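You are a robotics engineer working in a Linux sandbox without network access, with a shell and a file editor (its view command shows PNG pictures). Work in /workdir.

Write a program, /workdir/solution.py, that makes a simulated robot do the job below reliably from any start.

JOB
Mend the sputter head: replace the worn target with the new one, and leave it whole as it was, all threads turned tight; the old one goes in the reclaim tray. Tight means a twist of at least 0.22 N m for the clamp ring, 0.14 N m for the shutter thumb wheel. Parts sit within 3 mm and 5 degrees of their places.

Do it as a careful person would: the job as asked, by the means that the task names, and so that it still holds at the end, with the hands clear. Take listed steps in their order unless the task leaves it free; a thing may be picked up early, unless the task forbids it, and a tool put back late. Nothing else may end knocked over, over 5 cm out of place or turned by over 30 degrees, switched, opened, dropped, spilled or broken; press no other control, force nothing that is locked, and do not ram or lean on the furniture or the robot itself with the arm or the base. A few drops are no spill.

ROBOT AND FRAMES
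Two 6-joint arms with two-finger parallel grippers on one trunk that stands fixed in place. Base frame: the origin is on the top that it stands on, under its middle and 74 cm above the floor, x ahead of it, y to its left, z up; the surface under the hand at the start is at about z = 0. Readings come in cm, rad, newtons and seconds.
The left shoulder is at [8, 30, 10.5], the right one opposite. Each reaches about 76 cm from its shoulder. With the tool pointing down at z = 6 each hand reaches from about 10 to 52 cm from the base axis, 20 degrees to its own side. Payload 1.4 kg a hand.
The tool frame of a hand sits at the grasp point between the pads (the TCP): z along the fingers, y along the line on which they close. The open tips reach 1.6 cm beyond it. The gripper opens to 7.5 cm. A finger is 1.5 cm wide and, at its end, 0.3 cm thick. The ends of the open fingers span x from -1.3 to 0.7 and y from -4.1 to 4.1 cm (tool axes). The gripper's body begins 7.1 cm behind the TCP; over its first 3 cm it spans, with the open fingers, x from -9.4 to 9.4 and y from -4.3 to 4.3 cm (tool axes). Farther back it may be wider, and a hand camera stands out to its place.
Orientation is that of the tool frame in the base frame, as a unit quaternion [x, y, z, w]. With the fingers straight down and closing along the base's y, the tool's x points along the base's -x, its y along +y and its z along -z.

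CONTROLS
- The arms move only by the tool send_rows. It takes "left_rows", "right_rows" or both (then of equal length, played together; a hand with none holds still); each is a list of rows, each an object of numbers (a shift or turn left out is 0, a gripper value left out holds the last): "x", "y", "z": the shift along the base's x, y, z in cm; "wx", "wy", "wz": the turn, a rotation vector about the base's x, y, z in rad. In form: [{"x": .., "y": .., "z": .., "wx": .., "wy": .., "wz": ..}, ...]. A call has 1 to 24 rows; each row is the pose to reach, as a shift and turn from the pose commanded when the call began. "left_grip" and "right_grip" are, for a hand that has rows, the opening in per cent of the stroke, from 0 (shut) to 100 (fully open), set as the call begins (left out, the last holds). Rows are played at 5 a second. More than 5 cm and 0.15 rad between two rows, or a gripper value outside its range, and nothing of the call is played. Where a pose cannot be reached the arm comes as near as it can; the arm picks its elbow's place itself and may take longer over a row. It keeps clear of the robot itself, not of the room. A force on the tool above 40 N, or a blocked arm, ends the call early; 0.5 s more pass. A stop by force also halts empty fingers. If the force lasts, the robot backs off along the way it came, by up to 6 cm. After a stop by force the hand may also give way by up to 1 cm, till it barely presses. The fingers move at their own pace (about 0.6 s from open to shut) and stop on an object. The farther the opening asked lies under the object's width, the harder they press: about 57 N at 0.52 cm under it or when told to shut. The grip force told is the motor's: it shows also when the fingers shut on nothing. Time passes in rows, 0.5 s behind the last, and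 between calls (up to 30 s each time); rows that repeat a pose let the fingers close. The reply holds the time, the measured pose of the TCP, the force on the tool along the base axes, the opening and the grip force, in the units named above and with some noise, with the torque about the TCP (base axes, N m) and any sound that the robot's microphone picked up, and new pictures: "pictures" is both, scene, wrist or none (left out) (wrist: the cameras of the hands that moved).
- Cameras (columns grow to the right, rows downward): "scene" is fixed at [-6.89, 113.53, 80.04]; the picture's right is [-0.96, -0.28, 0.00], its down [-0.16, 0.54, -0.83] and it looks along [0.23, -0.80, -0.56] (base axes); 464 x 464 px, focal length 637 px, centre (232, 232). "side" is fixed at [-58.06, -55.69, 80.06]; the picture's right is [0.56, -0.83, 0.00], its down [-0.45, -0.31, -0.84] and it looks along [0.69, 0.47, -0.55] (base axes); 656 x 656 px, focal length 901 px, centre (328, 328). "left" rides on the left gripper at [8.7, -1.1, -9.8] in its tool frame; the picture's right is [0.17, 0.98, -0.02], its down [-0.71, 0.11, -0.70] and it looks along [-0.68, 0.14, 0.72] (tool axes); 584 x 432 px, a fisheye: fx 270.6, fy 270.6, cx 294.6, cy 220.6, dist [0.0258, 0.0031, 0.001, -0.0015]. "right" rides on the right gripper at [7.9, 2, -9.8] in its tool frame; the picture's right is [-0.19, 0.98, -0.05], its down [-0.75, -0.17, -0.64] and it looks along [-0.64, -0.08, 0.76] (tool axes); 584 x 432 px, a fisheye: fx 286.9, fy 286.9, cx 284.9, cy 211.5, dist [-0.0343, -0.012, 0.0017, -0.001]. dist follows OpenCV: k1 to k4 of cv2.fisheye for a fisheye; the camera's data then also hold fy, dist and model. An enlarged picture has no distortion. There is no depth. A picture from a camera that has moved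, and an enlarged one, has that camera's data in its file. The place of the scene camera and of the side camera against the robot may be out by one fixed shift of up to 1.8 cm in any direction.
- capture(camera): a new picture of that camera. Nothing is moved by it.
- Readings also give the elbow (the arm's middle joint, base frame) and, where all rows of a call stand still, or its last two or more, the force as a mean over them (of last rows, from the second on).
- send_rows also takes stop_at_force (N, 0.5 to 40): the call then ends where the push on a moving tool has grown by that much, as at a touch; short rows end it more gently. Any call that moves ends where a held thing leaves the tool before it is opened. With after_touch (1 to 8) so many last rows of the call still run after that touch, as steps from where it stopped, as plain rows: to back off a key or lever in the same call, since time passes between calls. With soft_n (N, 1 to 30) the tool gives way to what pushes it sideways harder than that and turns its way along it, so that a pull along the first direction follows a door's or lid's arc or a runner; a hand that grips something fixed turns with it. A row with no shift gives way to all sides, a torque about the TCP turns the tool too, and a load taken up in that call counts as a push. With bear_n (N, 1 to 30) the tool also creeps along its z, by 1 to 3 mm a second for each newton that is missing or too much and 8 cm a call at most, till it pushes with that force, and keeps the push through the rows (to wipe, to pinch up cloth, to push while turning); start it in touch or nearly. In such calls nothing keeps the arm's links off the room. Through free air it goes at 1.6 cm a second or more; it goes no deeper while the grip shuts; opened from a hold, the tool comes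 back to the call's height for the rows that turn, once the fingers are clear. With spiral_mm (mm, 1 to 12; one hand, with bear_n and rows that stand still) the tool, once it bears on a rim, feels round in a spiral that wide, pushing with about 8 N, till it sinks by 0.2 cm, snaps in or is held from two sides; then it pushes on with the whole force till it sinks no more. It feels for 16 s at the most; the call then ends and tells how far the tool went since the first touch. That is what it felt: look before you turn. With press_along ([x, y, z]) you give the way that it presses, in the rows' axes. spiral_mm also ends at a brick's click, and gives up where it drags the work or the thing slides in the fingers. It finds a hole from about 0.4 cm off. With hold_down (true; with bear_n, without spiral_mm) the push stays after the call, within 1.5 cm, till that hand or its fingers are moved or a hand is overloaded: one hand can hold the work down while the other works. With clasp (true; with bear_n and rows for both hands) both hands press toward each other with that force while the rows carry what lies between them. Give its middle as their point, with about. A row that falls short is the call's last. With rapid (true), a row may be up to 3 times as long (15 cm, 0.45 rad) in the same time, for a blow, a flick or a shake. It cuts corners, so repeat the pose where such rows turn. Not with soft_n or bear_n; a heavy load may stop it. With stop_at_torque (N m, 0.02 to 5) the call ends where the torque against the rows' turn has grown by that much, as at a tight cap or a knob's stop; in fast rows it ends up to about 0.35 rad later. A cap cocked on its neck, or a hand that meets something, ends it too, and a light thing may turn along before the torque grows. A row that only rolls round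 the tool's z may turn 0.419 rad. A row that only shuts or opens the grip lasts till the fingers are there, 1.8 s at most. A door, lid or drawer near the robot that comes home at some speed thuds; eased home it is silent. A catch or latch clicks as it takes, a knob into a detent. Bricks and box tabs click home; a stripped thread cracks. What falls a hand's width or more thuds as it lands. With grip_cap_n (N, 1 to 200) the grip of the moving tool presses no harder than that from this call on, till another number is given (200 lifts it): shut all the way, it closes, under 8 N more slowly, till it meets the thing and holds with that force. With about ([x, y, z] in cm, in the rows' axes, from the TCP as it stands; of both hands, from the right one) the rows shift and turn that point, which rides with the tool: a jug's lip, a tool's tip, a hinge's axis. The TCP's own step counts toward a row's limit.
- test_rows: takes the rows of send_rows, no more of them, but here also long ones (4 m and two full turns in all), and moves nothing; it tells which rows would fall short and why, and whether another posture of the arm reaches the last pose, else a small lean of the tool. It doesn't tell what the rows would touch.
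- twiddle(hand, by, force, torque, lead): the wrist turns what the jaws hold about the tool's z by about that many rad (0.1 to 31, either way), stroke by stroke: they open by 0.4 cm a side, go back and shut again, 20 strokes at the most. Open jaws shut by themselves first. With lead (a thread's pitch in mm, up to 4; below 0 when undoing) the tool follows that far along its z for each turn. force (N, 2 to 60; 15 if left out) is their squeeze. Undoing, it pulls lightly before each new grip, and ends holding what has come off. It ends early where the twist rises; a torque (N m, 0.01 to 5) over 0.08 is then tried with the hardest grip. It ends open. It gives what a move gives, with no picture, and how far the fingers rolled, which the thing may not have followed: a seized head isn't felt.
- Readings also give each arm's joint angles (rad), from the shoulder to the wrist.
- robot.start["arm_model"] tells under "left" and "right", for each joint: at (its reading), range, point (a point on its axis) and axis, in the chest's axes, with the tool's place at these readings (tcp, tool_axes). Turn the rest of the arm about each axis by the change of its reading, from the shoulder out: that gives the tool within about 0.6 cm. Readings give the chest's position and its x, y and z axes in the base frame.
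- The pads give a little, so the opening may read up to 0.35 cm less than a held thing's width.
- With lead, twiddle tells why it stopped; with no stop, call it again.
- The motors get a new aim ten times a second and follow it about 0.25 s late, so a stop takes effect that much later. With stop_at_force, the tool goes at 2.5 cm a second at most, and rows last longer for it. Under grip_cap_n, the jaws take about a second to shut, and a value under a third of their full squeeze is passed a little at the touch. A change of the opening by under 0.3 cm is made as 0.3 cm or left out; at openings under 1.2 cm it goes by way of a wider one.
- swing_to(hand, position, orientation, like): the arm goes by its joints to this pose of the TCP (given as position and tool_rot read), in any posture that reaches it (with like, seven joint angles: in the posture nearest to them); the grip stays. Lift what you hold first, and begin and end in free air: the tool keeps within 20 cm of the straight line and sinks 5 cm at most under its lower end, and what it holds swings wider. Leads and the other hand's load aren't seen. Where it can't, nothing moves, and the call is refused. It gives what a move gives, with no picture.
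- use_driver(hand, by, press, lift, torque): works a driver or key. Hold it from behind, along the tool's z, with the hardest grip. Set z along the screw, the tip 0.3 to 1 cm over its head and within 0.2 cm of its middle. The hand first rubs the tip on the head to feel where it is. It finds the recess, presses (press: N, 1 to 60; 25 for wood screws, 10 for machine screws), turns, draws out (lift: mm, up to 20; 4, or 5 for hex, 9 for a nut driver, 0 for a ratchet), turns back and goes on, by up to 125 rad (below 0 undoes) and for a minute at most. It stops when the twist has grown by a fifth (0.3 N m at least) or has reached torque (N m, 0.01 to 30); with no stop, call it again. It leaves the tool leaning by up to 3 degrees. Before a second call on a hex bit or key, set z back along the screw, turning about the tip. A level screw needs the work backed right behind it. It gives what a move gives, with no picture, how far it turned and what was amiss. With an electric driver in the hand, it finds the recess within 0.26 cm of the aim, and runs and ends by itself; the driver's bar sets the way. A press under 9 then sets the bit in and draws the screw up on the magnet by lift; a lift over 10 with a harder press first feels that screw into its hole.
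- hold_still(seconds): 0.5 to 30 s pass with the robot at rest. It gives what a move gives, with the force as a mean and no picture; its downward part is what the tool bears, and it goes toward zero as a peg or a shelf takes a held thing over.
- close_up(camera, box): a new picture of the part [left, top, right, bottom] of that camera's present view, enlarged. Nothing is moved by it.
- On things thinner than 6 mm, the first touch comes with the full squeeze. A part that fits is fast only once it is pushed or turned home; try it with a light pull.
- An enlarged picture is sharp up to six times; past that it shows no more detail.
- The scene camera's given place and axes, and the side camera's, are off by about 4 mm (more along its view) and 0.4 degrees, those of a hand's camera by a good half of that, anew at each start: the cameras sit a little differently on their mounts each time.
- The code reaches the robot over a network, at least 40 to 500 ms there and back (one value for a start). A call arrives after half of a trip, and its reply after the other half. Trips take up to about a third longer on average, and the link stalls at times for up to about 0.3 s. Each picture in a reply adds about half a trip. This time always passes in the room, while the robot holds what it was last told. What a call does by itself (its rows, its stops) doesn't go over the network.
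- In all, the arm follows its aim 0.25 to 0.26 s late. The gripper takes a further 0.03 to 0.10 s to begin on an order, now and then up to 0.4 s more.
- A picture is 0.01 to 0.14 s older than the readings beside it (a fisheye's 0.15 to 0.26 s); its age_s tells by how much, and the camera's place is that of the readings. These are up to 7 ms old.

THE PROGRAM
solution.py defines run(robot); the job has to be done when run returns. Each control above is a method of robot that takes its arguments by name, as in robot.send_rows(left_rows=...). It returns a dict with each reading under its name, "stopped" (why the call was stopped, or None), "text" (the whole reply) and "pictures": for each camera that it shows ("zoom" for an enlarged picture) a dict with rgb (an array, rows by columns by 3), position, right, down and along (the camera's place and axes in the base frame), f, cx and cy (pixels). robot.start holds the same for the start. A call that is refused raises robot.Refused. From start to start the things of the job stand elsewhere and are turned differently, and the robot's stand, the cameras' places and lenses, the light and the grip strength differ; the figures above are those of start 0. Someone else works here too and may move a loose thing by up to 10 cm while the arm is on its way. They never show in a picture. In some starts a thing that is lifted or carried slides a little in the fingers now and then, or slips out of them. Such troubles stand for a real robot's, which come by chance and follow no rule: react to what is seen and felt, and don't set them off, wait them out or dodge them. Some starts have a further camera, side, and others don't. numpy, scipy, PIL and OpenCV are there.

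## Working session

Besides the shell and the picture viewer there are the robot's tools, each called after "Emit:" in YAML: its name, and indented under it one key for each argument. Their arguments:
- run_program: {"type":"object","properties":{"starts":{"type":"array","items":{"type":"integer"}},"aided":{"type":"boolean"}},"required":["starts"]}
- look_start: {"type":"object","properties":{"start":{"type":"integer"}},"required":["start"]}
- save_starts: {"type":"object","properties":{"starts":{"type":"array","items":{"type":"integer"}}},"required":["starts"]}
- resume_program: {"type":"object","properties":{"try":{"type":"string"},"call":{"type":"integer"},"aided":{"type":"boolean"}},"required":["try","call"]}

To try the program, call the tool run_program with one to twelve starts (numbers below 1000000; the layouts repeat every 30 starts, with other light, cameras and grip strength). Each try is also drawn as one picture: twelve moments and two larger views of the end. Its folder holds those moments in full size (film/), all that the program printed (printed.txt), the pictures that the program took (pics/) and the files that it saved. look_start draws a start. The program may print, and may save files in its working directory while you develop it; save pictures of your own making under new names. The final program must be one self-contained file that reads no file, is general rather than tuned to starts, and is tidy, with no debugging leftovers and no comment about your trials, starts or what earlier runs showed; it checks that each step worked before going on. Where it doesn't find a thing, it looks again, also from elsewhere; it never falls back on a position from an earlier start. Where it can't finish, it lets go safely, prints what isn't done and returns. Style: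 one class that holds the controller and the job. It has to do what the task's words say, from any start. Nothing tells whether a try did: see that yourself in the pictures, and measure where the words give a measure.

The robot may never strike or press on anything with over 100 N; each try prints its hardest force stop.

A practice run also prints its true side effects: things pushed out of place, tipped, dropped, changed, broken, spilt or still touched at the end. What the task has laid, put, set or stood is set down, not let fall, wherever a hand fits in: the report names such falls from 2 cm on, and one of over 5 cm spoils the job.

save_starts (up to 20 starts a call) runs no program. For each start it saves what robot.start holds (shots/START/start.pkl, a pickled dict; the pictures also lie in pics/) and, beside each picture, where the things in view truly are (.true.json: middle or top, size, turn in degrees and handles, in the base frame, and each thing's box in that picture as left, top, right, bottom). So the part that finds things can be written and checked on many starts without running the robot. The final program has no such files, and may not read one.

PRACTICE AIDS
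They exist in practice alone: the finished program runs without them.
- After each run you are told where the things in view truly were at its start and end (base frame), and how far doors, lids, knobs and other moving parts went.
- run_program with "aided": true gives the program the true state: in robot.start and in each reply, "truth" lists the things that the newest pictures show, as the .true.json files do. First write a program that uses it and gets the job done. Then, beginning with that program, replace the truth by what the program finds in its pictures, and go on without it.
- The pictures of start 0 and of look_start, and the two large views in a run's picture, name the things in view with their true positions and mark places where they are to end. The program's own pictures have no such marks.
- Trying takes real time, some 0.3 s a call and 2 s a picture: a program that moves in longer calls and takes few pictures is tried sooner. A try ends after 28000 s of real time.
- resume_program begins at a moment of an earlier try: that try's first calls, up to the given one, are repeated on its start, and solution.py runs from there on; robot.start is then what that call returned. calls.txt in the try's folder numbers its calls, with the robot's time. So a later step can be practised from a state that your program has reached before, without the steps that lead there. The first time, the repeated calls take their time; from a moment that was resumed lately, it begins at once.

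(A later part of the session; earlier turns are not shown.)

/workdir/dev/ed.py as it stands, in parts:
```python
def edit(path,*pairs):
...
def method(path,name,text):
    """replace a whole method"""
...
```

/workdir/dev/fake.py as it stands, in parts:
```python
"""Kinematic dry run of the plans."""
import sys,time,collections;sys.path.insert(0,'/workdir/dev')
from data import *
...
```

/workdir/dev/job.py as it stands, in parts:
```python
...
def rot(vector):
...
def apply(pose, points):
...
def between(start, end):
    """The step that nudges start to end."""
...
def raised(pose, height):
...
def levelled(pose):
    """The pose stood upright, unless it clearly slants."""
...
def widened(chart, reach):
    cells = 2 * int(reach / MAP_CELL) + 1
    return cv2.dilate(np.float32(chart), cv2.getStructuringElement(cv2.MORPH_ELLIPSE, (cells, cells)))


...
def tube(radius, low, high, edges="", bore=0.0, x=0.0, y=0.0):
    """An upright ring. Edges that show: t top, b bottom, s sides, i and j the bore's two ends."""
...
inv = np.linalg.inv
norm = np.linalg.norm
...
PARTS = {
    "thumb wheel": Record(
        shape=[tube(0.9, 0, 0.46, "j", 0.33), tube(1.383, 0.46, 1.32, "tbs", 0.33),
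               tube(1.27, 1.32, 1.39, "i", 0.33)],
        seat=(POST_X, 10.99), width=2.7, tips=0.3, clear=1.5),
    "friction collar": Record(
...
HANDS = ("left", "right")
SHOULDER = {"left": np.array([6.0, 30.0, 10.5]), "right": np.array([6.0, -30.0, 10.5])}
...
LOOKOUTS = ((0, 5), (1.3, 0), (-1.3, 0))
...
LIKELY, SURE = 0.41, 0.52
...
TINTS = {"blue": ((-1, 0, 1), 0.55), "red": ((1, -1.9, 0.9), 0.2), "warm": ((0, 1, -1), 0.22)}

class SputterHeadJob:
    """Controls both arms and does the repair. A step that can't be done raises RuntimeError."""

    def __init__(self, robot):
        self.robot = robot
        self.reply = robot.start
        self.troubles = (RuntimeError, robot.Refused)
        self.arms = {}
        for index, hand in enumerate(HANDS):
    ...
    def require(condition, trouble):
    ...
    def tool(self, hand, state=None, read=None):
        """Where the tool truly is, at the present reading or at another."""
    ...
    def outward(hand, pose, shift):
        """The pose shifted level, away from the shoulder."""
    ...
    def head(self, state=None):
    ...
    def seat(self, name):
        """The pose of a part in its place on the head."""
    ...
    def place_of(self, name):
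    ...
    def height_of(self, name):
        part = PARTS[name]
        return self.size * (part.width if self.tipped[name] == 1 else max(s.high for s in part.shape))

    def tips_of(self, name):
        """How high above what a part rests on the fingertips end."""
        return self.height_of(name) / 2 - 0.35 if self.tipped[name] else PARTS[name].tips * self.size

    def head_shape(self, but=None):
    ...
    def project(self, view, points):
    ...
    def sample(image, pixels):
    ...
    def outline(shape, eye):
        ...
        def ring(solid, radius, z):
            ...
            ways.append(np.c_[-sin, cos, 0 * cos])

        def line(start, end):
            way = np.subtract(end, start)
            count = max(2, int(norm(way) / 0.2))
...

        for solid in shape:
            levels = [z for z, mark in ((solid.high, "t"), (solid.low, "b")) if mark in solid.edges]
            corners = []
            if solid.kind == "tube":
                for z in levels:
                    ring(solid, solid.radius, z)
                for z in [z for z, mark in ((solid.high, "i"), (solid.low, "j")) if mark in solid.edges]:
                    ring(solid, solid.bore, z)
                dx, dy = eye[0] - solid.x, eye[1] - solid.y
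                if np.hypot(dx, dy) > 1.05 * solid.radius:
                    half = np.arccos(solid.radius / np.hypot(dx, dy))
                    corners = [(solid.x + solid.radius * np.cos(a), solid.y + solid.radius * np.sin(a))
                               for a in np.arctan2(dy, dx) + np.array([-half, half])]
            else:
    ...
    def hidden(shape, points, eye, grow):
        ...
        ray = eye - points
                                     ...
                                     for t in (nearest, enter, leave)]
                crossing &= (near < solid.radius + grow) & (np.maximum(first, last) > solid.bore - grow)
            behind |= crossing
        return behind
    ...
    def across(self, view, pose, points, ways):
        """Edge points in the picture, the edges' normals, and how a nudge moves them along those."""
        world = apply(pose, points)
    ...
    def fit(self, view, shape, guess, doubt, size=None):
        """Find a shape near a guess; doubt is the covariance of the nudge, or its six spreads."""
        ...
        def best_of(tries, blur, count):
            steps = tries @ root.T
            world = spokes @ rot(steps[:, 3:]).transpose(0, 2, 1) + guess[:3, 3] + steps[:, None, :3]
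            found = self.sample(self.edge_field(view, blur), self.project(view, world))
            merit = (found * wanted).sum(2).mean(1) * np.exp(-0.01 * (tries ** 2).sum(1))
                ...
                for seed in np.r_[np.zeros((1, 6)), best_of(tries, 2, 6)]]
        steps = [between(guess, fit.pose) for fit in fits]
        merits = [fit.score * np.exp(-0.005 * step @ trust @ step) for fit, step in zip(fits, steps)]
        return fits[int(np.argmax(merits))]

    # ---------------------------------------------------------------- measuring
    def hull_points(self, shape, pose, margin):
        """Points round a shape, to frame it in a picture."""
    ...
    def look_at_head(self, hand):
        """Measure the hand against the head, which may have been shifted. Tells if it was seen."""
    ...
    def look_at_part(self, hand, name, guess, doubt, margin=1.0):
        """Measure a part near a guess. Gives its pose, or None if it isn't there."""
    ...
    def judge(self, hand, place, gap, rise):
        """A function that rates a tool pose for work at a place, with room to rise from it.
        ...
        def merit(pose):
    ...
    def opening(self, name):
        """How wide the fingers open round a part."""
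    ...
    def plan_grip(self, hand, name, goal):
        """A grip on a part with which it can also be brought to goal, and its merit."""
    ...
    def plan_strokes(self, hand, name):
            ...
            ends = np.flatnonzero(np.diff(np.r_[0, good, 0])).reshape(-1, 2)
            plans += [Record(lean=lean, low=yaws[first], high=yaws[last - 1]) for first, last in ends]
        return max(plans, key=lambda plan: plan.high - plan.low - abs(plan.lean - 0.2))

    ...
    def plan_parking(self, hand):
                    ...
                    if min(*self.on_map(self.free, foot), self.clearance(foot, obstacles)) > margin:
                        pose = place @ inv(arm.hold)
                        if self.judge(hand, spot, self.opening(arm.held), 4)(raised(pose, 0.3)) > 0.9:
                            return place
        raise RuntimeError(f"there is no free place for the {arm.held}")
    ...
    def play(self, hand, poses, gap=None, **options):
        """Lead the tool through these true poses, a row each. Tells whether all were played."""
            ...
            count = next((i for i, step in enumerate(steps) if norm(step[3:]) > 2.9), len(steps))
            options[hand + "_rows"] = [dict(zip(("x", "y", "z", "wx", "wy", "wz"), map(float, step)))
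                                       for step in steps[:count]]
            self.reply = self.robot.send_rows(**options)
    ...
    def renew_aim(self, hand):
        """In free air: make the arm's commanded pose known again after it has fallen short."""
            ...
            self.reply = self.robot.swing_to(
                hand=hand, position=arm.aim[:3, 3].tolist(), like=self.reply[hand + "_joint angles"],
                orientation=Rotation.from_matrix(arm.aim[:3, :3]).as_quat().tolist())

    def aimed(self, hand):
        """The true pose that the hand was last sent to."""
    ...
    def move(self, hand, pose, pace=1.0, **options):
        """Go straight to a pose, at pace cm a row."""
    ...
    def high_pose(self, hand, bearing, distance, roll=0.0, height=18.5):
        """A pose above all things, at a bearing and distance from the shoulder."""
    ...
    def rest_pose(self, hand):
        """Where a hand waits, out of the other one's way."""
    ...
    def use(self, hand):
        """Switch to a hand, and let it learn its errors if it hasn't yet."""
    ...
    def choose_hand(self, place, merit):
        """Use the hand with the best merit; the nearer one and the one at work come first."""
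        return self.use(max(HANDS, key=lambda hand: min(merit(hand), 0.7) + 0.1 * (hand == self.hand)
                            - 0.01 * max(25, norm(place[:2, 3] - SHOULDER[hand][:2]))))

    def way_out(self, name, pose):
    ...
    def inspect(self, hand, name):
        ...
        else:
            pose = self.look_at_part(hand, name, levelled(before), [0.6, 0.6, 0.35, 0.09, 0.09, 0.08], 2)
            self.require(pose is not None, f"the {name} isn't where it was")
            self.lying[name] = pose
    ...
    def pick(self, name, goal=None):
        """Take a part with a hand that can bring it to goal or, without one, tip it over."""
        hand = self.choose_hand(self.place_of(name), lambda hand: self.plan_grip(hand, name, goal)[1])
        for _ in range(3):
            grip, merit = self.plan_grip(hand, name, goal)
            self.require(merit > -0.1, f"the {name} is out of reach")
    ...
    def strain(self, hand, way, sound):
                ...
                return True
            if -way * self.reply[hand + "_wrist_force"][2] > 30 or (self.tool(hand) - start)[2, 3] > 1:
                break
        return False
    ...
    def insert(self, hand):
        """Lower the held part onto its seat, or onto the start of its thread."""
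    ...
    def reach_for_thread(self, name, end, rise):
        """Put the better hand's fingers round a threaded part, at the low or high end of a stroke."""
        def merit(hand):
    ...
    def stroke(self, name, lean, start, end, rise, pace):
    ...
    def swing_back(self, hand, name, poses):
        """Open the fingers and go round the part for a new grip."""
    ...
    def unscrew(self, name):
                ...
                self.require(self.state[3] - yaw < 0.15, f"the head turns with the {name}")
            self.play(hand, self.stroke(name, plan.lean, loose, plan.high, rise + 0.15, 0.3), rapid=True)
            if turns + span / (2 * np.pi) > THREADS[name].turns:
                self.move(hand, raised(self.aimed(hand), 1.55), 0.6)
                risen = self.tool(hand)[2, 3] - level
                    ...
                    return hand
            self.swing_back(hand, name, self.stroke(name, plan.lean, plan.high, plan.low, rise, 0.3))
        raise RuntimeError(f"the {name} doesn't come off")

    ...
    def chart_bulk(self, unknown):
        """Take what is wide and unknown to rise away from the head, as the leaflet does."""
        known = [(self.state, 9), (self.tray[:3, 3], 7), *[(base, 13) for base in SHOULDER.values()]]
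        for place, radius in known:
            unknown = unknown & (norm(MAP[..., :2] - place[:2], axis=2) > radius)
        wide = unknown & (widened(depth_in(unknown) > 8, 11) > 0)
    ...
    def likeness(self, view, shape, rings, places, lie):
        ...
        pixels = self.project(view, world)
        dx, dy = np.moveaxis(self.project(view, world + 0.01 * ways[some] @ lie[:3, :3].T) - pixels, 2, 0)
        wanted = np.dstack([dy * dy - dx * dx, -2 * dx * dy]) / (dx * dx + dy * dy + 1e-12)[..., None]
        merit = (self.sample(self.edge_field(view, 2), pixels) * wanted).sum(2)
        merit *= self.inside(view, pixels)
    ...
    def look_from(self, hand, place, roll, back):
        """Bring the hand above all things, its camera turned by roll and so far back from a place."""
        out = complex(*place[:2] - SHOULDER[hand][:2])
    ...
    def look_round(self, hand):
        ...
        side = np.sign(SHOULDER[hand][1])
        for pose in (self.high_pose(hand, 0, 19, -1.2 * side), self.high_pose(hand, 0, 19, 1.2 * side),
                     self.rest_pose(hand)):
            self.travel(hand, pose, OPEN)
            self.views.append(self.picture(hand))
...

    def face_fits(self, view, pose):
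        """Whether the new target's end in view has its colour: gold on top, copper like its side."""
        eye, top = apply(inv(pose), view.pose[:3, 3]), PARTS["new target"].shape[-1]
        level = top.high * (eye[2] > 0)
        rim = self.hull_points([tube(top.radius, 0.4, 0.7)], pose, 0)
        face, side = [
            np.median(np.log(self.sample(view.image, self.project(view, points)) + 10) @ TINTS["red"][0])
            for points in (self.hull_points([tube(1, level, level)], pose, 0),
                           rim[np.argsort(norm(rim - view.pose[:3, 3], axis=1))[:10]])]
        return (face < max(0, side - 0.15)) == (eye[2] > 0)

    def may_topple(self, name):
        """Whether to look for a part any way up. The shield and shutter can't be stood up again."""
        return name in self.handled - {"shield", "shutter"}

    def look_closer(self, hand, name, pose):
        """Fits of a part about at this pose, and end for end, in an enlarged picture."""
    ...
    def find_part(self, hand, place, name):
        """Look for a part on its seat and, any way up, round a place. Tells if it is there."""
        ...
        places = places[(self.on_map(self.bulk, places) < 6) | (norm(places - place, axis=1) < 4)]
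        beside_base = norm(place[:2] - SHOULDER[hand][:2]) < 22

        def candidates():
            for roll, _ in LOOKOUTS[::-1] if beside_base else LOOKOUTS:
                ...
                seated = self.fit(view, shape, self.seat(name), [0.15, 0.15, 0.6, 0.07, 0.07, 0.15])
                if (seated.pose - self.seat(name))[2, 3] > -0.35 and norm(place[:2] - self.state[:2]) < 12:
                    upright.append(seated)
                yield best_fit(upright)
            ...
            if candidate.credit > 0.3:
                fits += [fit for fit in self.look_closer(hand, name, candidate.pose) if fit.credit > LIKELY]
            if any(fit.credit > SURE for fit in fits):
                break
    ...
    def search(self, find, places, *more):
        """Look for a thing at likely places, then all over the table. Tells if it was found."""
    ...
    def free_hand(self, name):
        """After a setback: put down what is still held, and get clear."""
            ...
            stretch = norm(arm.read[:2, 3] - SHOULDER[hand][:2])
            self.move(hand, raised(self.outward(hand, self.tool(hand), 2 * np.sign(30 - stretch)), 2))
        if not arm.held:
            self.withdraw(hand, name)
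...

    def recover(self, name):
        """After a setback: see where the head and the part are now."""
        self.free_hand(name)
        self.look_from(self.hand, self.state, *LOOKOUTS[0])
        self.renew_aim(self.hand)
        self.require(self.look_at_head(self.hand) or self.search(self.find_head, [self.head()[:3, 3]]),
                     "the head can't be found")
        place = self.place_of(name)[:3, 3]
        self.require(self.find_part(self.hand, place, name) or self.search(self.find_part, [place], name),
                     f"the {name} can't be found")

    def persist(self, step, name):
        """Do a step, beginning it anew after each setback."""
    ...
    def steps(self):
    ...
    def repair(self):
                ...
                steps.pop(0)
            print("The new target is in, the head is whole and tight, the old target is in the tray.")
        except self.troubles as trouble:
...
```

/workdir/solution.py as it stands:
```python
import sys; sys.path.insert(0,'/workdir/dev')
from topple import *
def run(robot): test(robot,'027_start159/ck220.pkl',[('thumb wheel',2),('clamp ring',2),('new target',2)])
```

```bash
cd /workdir && cat > /tmp/e.py <<'EOF'
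import sys; sys.path.insert(0,'/workdir/dev')
from ed import *
edit('00_head.py','''    return cv2.dilate(np.float32(chart), cv2.getStructuringElement(cv2.MORPH_ELLIPSE, (cells, cells)))
''','''    disc = cv2.getStructuringElement(cv2.MORPH_ELLIPSE, (cells, cells))
    return cv2.dilate(np.float32(chart), disc)
''')
edit('20_class.py','''        return self.size * (part.width if self.tipped[name] == 1 else max(s.high for s in part.shape))
''','''        top = max(solid.high for solid in part.shape)
        return self.size * (part.width if self.tipped[name] == 1 else top)
''','''        return self.height_of(name) / 2 - 0.35 if self.tipped[name] else PARTS[name].tips * self.size
''','''        if self.tipped[name]:
            return self.height_of(name) / 2 - 0.35
        return PARTS[name].tips * self.size
''')
edit('30_vision.py','''                for z in [z for z, mark in ((solid.high, "i"), (solid.low, "j")) if mark in solid.edges]:
                    ring(solid, solid.bore, z)
''','''                for z in ends(solid, "ij"):
                    ring(solid, solid.bore, z)
''','''        for solid in shape:
            levels = [z for z, mark in ((solid.high, "t"), (solid.low, "b")) if mark in solid.edges]
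            corners = []
''','''        def ends(solid, marks):
            return [z for z, mark in zip((solid.high, solid.low), marks) if mark in solid.edges]

        for solid in shape:
            levels, corners = ends(solid, "tb"), []
''','''                    corners = [(solid.x + solid.radius * np.cos(a), solid.y + solid.radius * np.sin(a))
''','''                    corners = [(solid.x, solid.y) + solid.radius * np.array([np.cos(a), np.sin(a)])
''','''                crossing &= (near < solid.radius + grow) & (np.maximum(first, last) > solid.bore - grow)
''','''                crossing &= near < solid.radius + grow
                crossing &= np.maximum(first, last) > solid.bore - grow
''','''"""Edge points in the picture, the edges' normals, and how a nudge moves them along those."""''','''"""Edge points in the picture, their normals, and how a nudge moves them along those."""''',
'''            world = spokes @ rot(steps[:, 3:]).transpose(0, 2, 1) + guess[:3, 3] + steps[:, None, :3]
''','''            world = spokes @ rot(-steps[:, 3:]) + guess[:3, 3] + steps[:, None, :3]
''','''        steps = [between(guess, fit.pose) for fit in fits]
        merits = [fit.score * np.exp(-0.005 * step @ trust @ step) for fit, step in zip(fits, steps)]
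        return fits[int(np.argmax(merits))]
''','''
        def worth(fit):
            step = between(guess, fit.pose)
            return fit.score * np.exp(-0.005 * step @ trust @ step)

        return max(fits, key=worth)
''')
edit('45_plan.py','''            plans += [Record(lean=lean, low=yaws[first], high=yaws[last - 1]) for first, last in ends]
''','''            plans += [Record(lean=lean, low=low, high=high) for low, high in yaws[ends - (0, 1)]]
''','''                        pose = place @ inv(arm.hold)
                        if self.judge(hand, spot, self.opening(arm.held), 4)(raised(pose, 0.3)) > 0.9:
''','''                        pose = raised(place @ inv(arm.hold), 0.3)
                        if self.judge(hand, spot, self.opening(arm.held), 4)(pose) > 0.9:
''')
edit('50_motion.py','''            options[hand + "_rows"] = [dict(zip(("x", "y", "z", "wx", "wy", "wz"), map(float, step)))
''','''            options[hand + "_rows"] = [dict(zip(("x", "y", "z", "wx", "wy", "wz"), step.tolist()))
''','''                hand=hand, position=arm.aim[:3, 3].tolist(), like=self.reply[hand + "_joint angles"],
                orientation=Rotation.from_matrix(arm.aim[:3, :3]).as_quat().tolist())
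''','''                hand=hand, position=arm.aim[:3, 3].tolist(),
                orientation=Rotation.from_matrix(arm.aim[:3, :3]).as_quat().tolist(),
                like=self.reply[hand + "_joint angles"])
''')
edit('60_steps.py','''        return self.use(max(HANDS, key=lambda hand: min(merit(hand), 0.7) + 0.1 * (hand == self.hand)
                            - 0.01 * max(25, norm(place[:2, 3] - SHOULDER[hand][:2]))))
''','''        def worth(hand):
            distance = max(25, norm(place[:2, 3] - SHOULDER[hand][:2]))
            return min(merit(hand), 0.7) + 0.1 * (hand == self.hand) - 0.01 * distance

        return self.use(max(HANDS, key=worth))
''','''            pose = self.look_at_part(hand, name, levelled(before), [0.6, 0.6, 0.35, 0.09, 0.09, 0.08], 2)
''','''            doubt = [0.6, 0.6, 0.35, 0.09, 0.09, 0.08]
            pose = self.look_at_part(hand, name, levelled(before), doubt, 2)
''','''        hand = self.choose_hand(self.place_of(name), lambda hand: self.plan_grip(hand, name, goal)[1])
''','''        hand = self.choose_hand(self.place_of(name),
                                lambda hand: self.plan_grip(hand, name, goal)[1])
''','''            if -way * self.reply[hand + "_wrist_force"][2] > 30 or (self.tool(hand) - start)[2, 3] > 1:
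''','''            risen = (self.tool(hand) - start)[2, 3]
            if -way * self.reply[hand + "_wrist_force"][2] > 30 or risen > 1:
''','''"""Put the better hand's fingers round a threaded part, at the low or high end of a stroke."""''','''"""Put the better hand's fingers round a threaded part, at a stroke's low or high end."""''',
'''            self.play(hand, self.stroke(name, plan.lean, loose, plan.high, rise + 0.15, 0.3), rapid=True)
''','''            self.play(hand, self.stroke(name, plan.lean, loose, plan.high, rise + 0.15, 0.3),
                      rapid=True)
''','''            self.swing_back(hand, name, self.stroke(name, plan.lean, plan.high, plan.low, rise, 0.3))
''','''            back = self.stroke(name, plan.lean, plan.high, plan.low, rise, 0.3)
            self.swing_back(hand, name, back)
''')
edit('70_find.py','''        known = [(self.state, 9), (self.tray[:3, 3], 7), *[(base, 13) for base in SHOULDER.values()]]
        for place, radius in known:
''','''        bases = [(base, 13) for base in SHOULDER.values()]
        for place, radius in [(self.state, 9), (self.tray[:3, 3], 7)] + bases:
''','''        dx, dy = np.moveaxis(self.project(view, world + 0.01 * ways[some] @ lie[:3, :3].T) - pixels, 2, 0)
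        wanted = np.dstack([dy * dy - dx * dx, -2 * dx * dy]) / (dx * dx + dy * dy + 1e-12)[..., None]
''','''        along = self.project(view, world + 0.01 * ways[some] @ lie[:3, :3].T) - pixels
        dx, dy = np.moveaxis(along / (norm(along, axis=2, keepdims=True) + 1e-9), 2, 0)
        wanted = np.dstack([dy * dy - dx * dx, -2 * dx * dy])
''','''"""Bring the hand above all things, its camera turned by roll and so far back from a place."""''','''"""Bring the hand above all things, turned by roll and so far back from a place."""''',
'''        for pose in (self.high_pose(hand, 0, 19, -1.2 * side), self.high_pose(hand, 0, 19, 1.2 * side),
                     self.rest_pose(hand)):
''','''        sideways = [self.high_pose(hand, 0, 19, roll * side) for roll in (-1.2, 1.2)]
        for pose in sideways + [self.rest_pose(hand)]:
''','''        beside_base = norm(place[:2] - SHOULDER[hand][:2]) < 22
''','''        beside_base = norm(place[:2] - SHOULDER[hand][:2]) < 22
        beside_head = norm(place[:2] - self.state[:2]) < 12
''','''                if (seated.pose - self.seat(name))[2, 3] > -0.35 and norm(place[:2] - self.state[:2]) < 12:
''','''                if beside_head and (seated.pose - self.seat(name))[2, 3] > -0.35:
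''','''                fits += [fit for fit in self.look_closer(hand, name, candidate.pose) if fit.credit > LIKELY]
''','''                closer = self.look_closer(hand, name, candidate.pose)
                fits += [fit for fit in closer if fit.credit > LIKELY]
''')
method('70_find.py','face_fits','''
    def face_fits(self, view, pose):
        """Whether the new target's end in view is as it should be: gold on top, else copper."""
        def redness(points):
            colours = self.sample(view.image, self.project(view, points))
            return np.median(np.log(colours + 10) @ TINTS["red"][0])

        eye, top = view.pose[:3, 3], PARTS["new target"].shape[-1]
        on_top = apply(inv(pose), eye)[2] > 0
        face = self.hull_points([tube(1, top.high * on_top, top.high * on_top)], pose, 0)
        rim = self.hull_points([tube(top.radius, 0.4, 0.7)], pose, 0)
        near_rim = rim[np.argsort(norm(rim - eye, axis=1))[:10]]
        return (redness(face) < max(0, redness(near_rim) - 0.15)) == on_top
''')
edit('80_job.py','''            self.move(hand, raised(self.outward(hand, self.tool(hand), 2 * np.sign(30 - stretch)), 2))
''','''            relaxed = self.outward(hand, self.tool(hand), 2 * np.sign(30 - stretch))
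            self.move(hand, raised(relaxed, 2))
''','''print("The new target is in, the head is whole and tight, the old target is in the tray.")''','''print("The head is whole and tight with its new target; the old one is in the tray.")''')
method('80_job.py','recover','''
    def recover(self, name):
        """After a setback: see where the head and the part are now."""
        self.free_hand(name)
        self.look_from(self.hand, self.state, *LOOKOUTS[0])
        self.renew_aim(self.hand)
        found = self.look_at_head(self.hand) or self.search(self.find_head, [self.head()[:3, 3]])
        self.require(found, "the head can't be found")
        place = self.place_of(name)[:3, 3]
        found = self.find_part(self.hand, place, name) or self.search(self.find_part, [place], name)
        self.require(found, f"the {name} can't be found")
''')
EOF
python3 /tmp/e.py; python3 - <<'EOF'
p='/workdir/src/80_job.py';s=open(p).read().rstrip('\n')+'\n';open(p,'w').write(s)
EOF
bash dev/build.sh; awk 'length>100 {print FILENAME":"FNR": "length": "$0}' src/*.py; python3 -c "
import sys;sys.path.insert(0,'dev');import job"; tail -8 dev/job.py | cat -A | tail -5; python3 dev/fake.py 13 21; grep -n '^$' -A1 dev/job.py | grep -B1 '^[0-9]*:$' | wc -l; cp dev/job.py solution.py; cp dev/job.py keep/v3.py; rm -rf keep/src_v3; cp -r src keep/src_v3
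```

```text
            print(f"The {self.hand} hand can't get clear: {trouble}.")$
$
$
def run(robot):$
    SputterHeadJob(robot).repair()$
13 llllllllllllll 9s {'span': (1.38, 'tak.thumb')} 
21 llllllllllllll 10s {'base': (0.53, 'put.new'), 'leaf': (2.43, 'put.clamp'), 'merit': (0.21, 'put.new'), 'lean': (-0.22, 'put.new')} 
630
```

```bash
cd /workdir && python3 - <<'EOF'
import re
s=open('solution.py').read();i=s.index('class SputterHeadJob');j=s.index('def run(robot)')
print([s[:m.start()].count('\n') for m in re.finditer(r'\n\n\n',s[:j-3]) if m.start()>i], s.count('\n'))
EOF
df -h /workdir | tail -1; du -sh runs
```

```text
[] 1747
/dev/vda        252G  8.8G   73G  11% /
7.2G	runs
```

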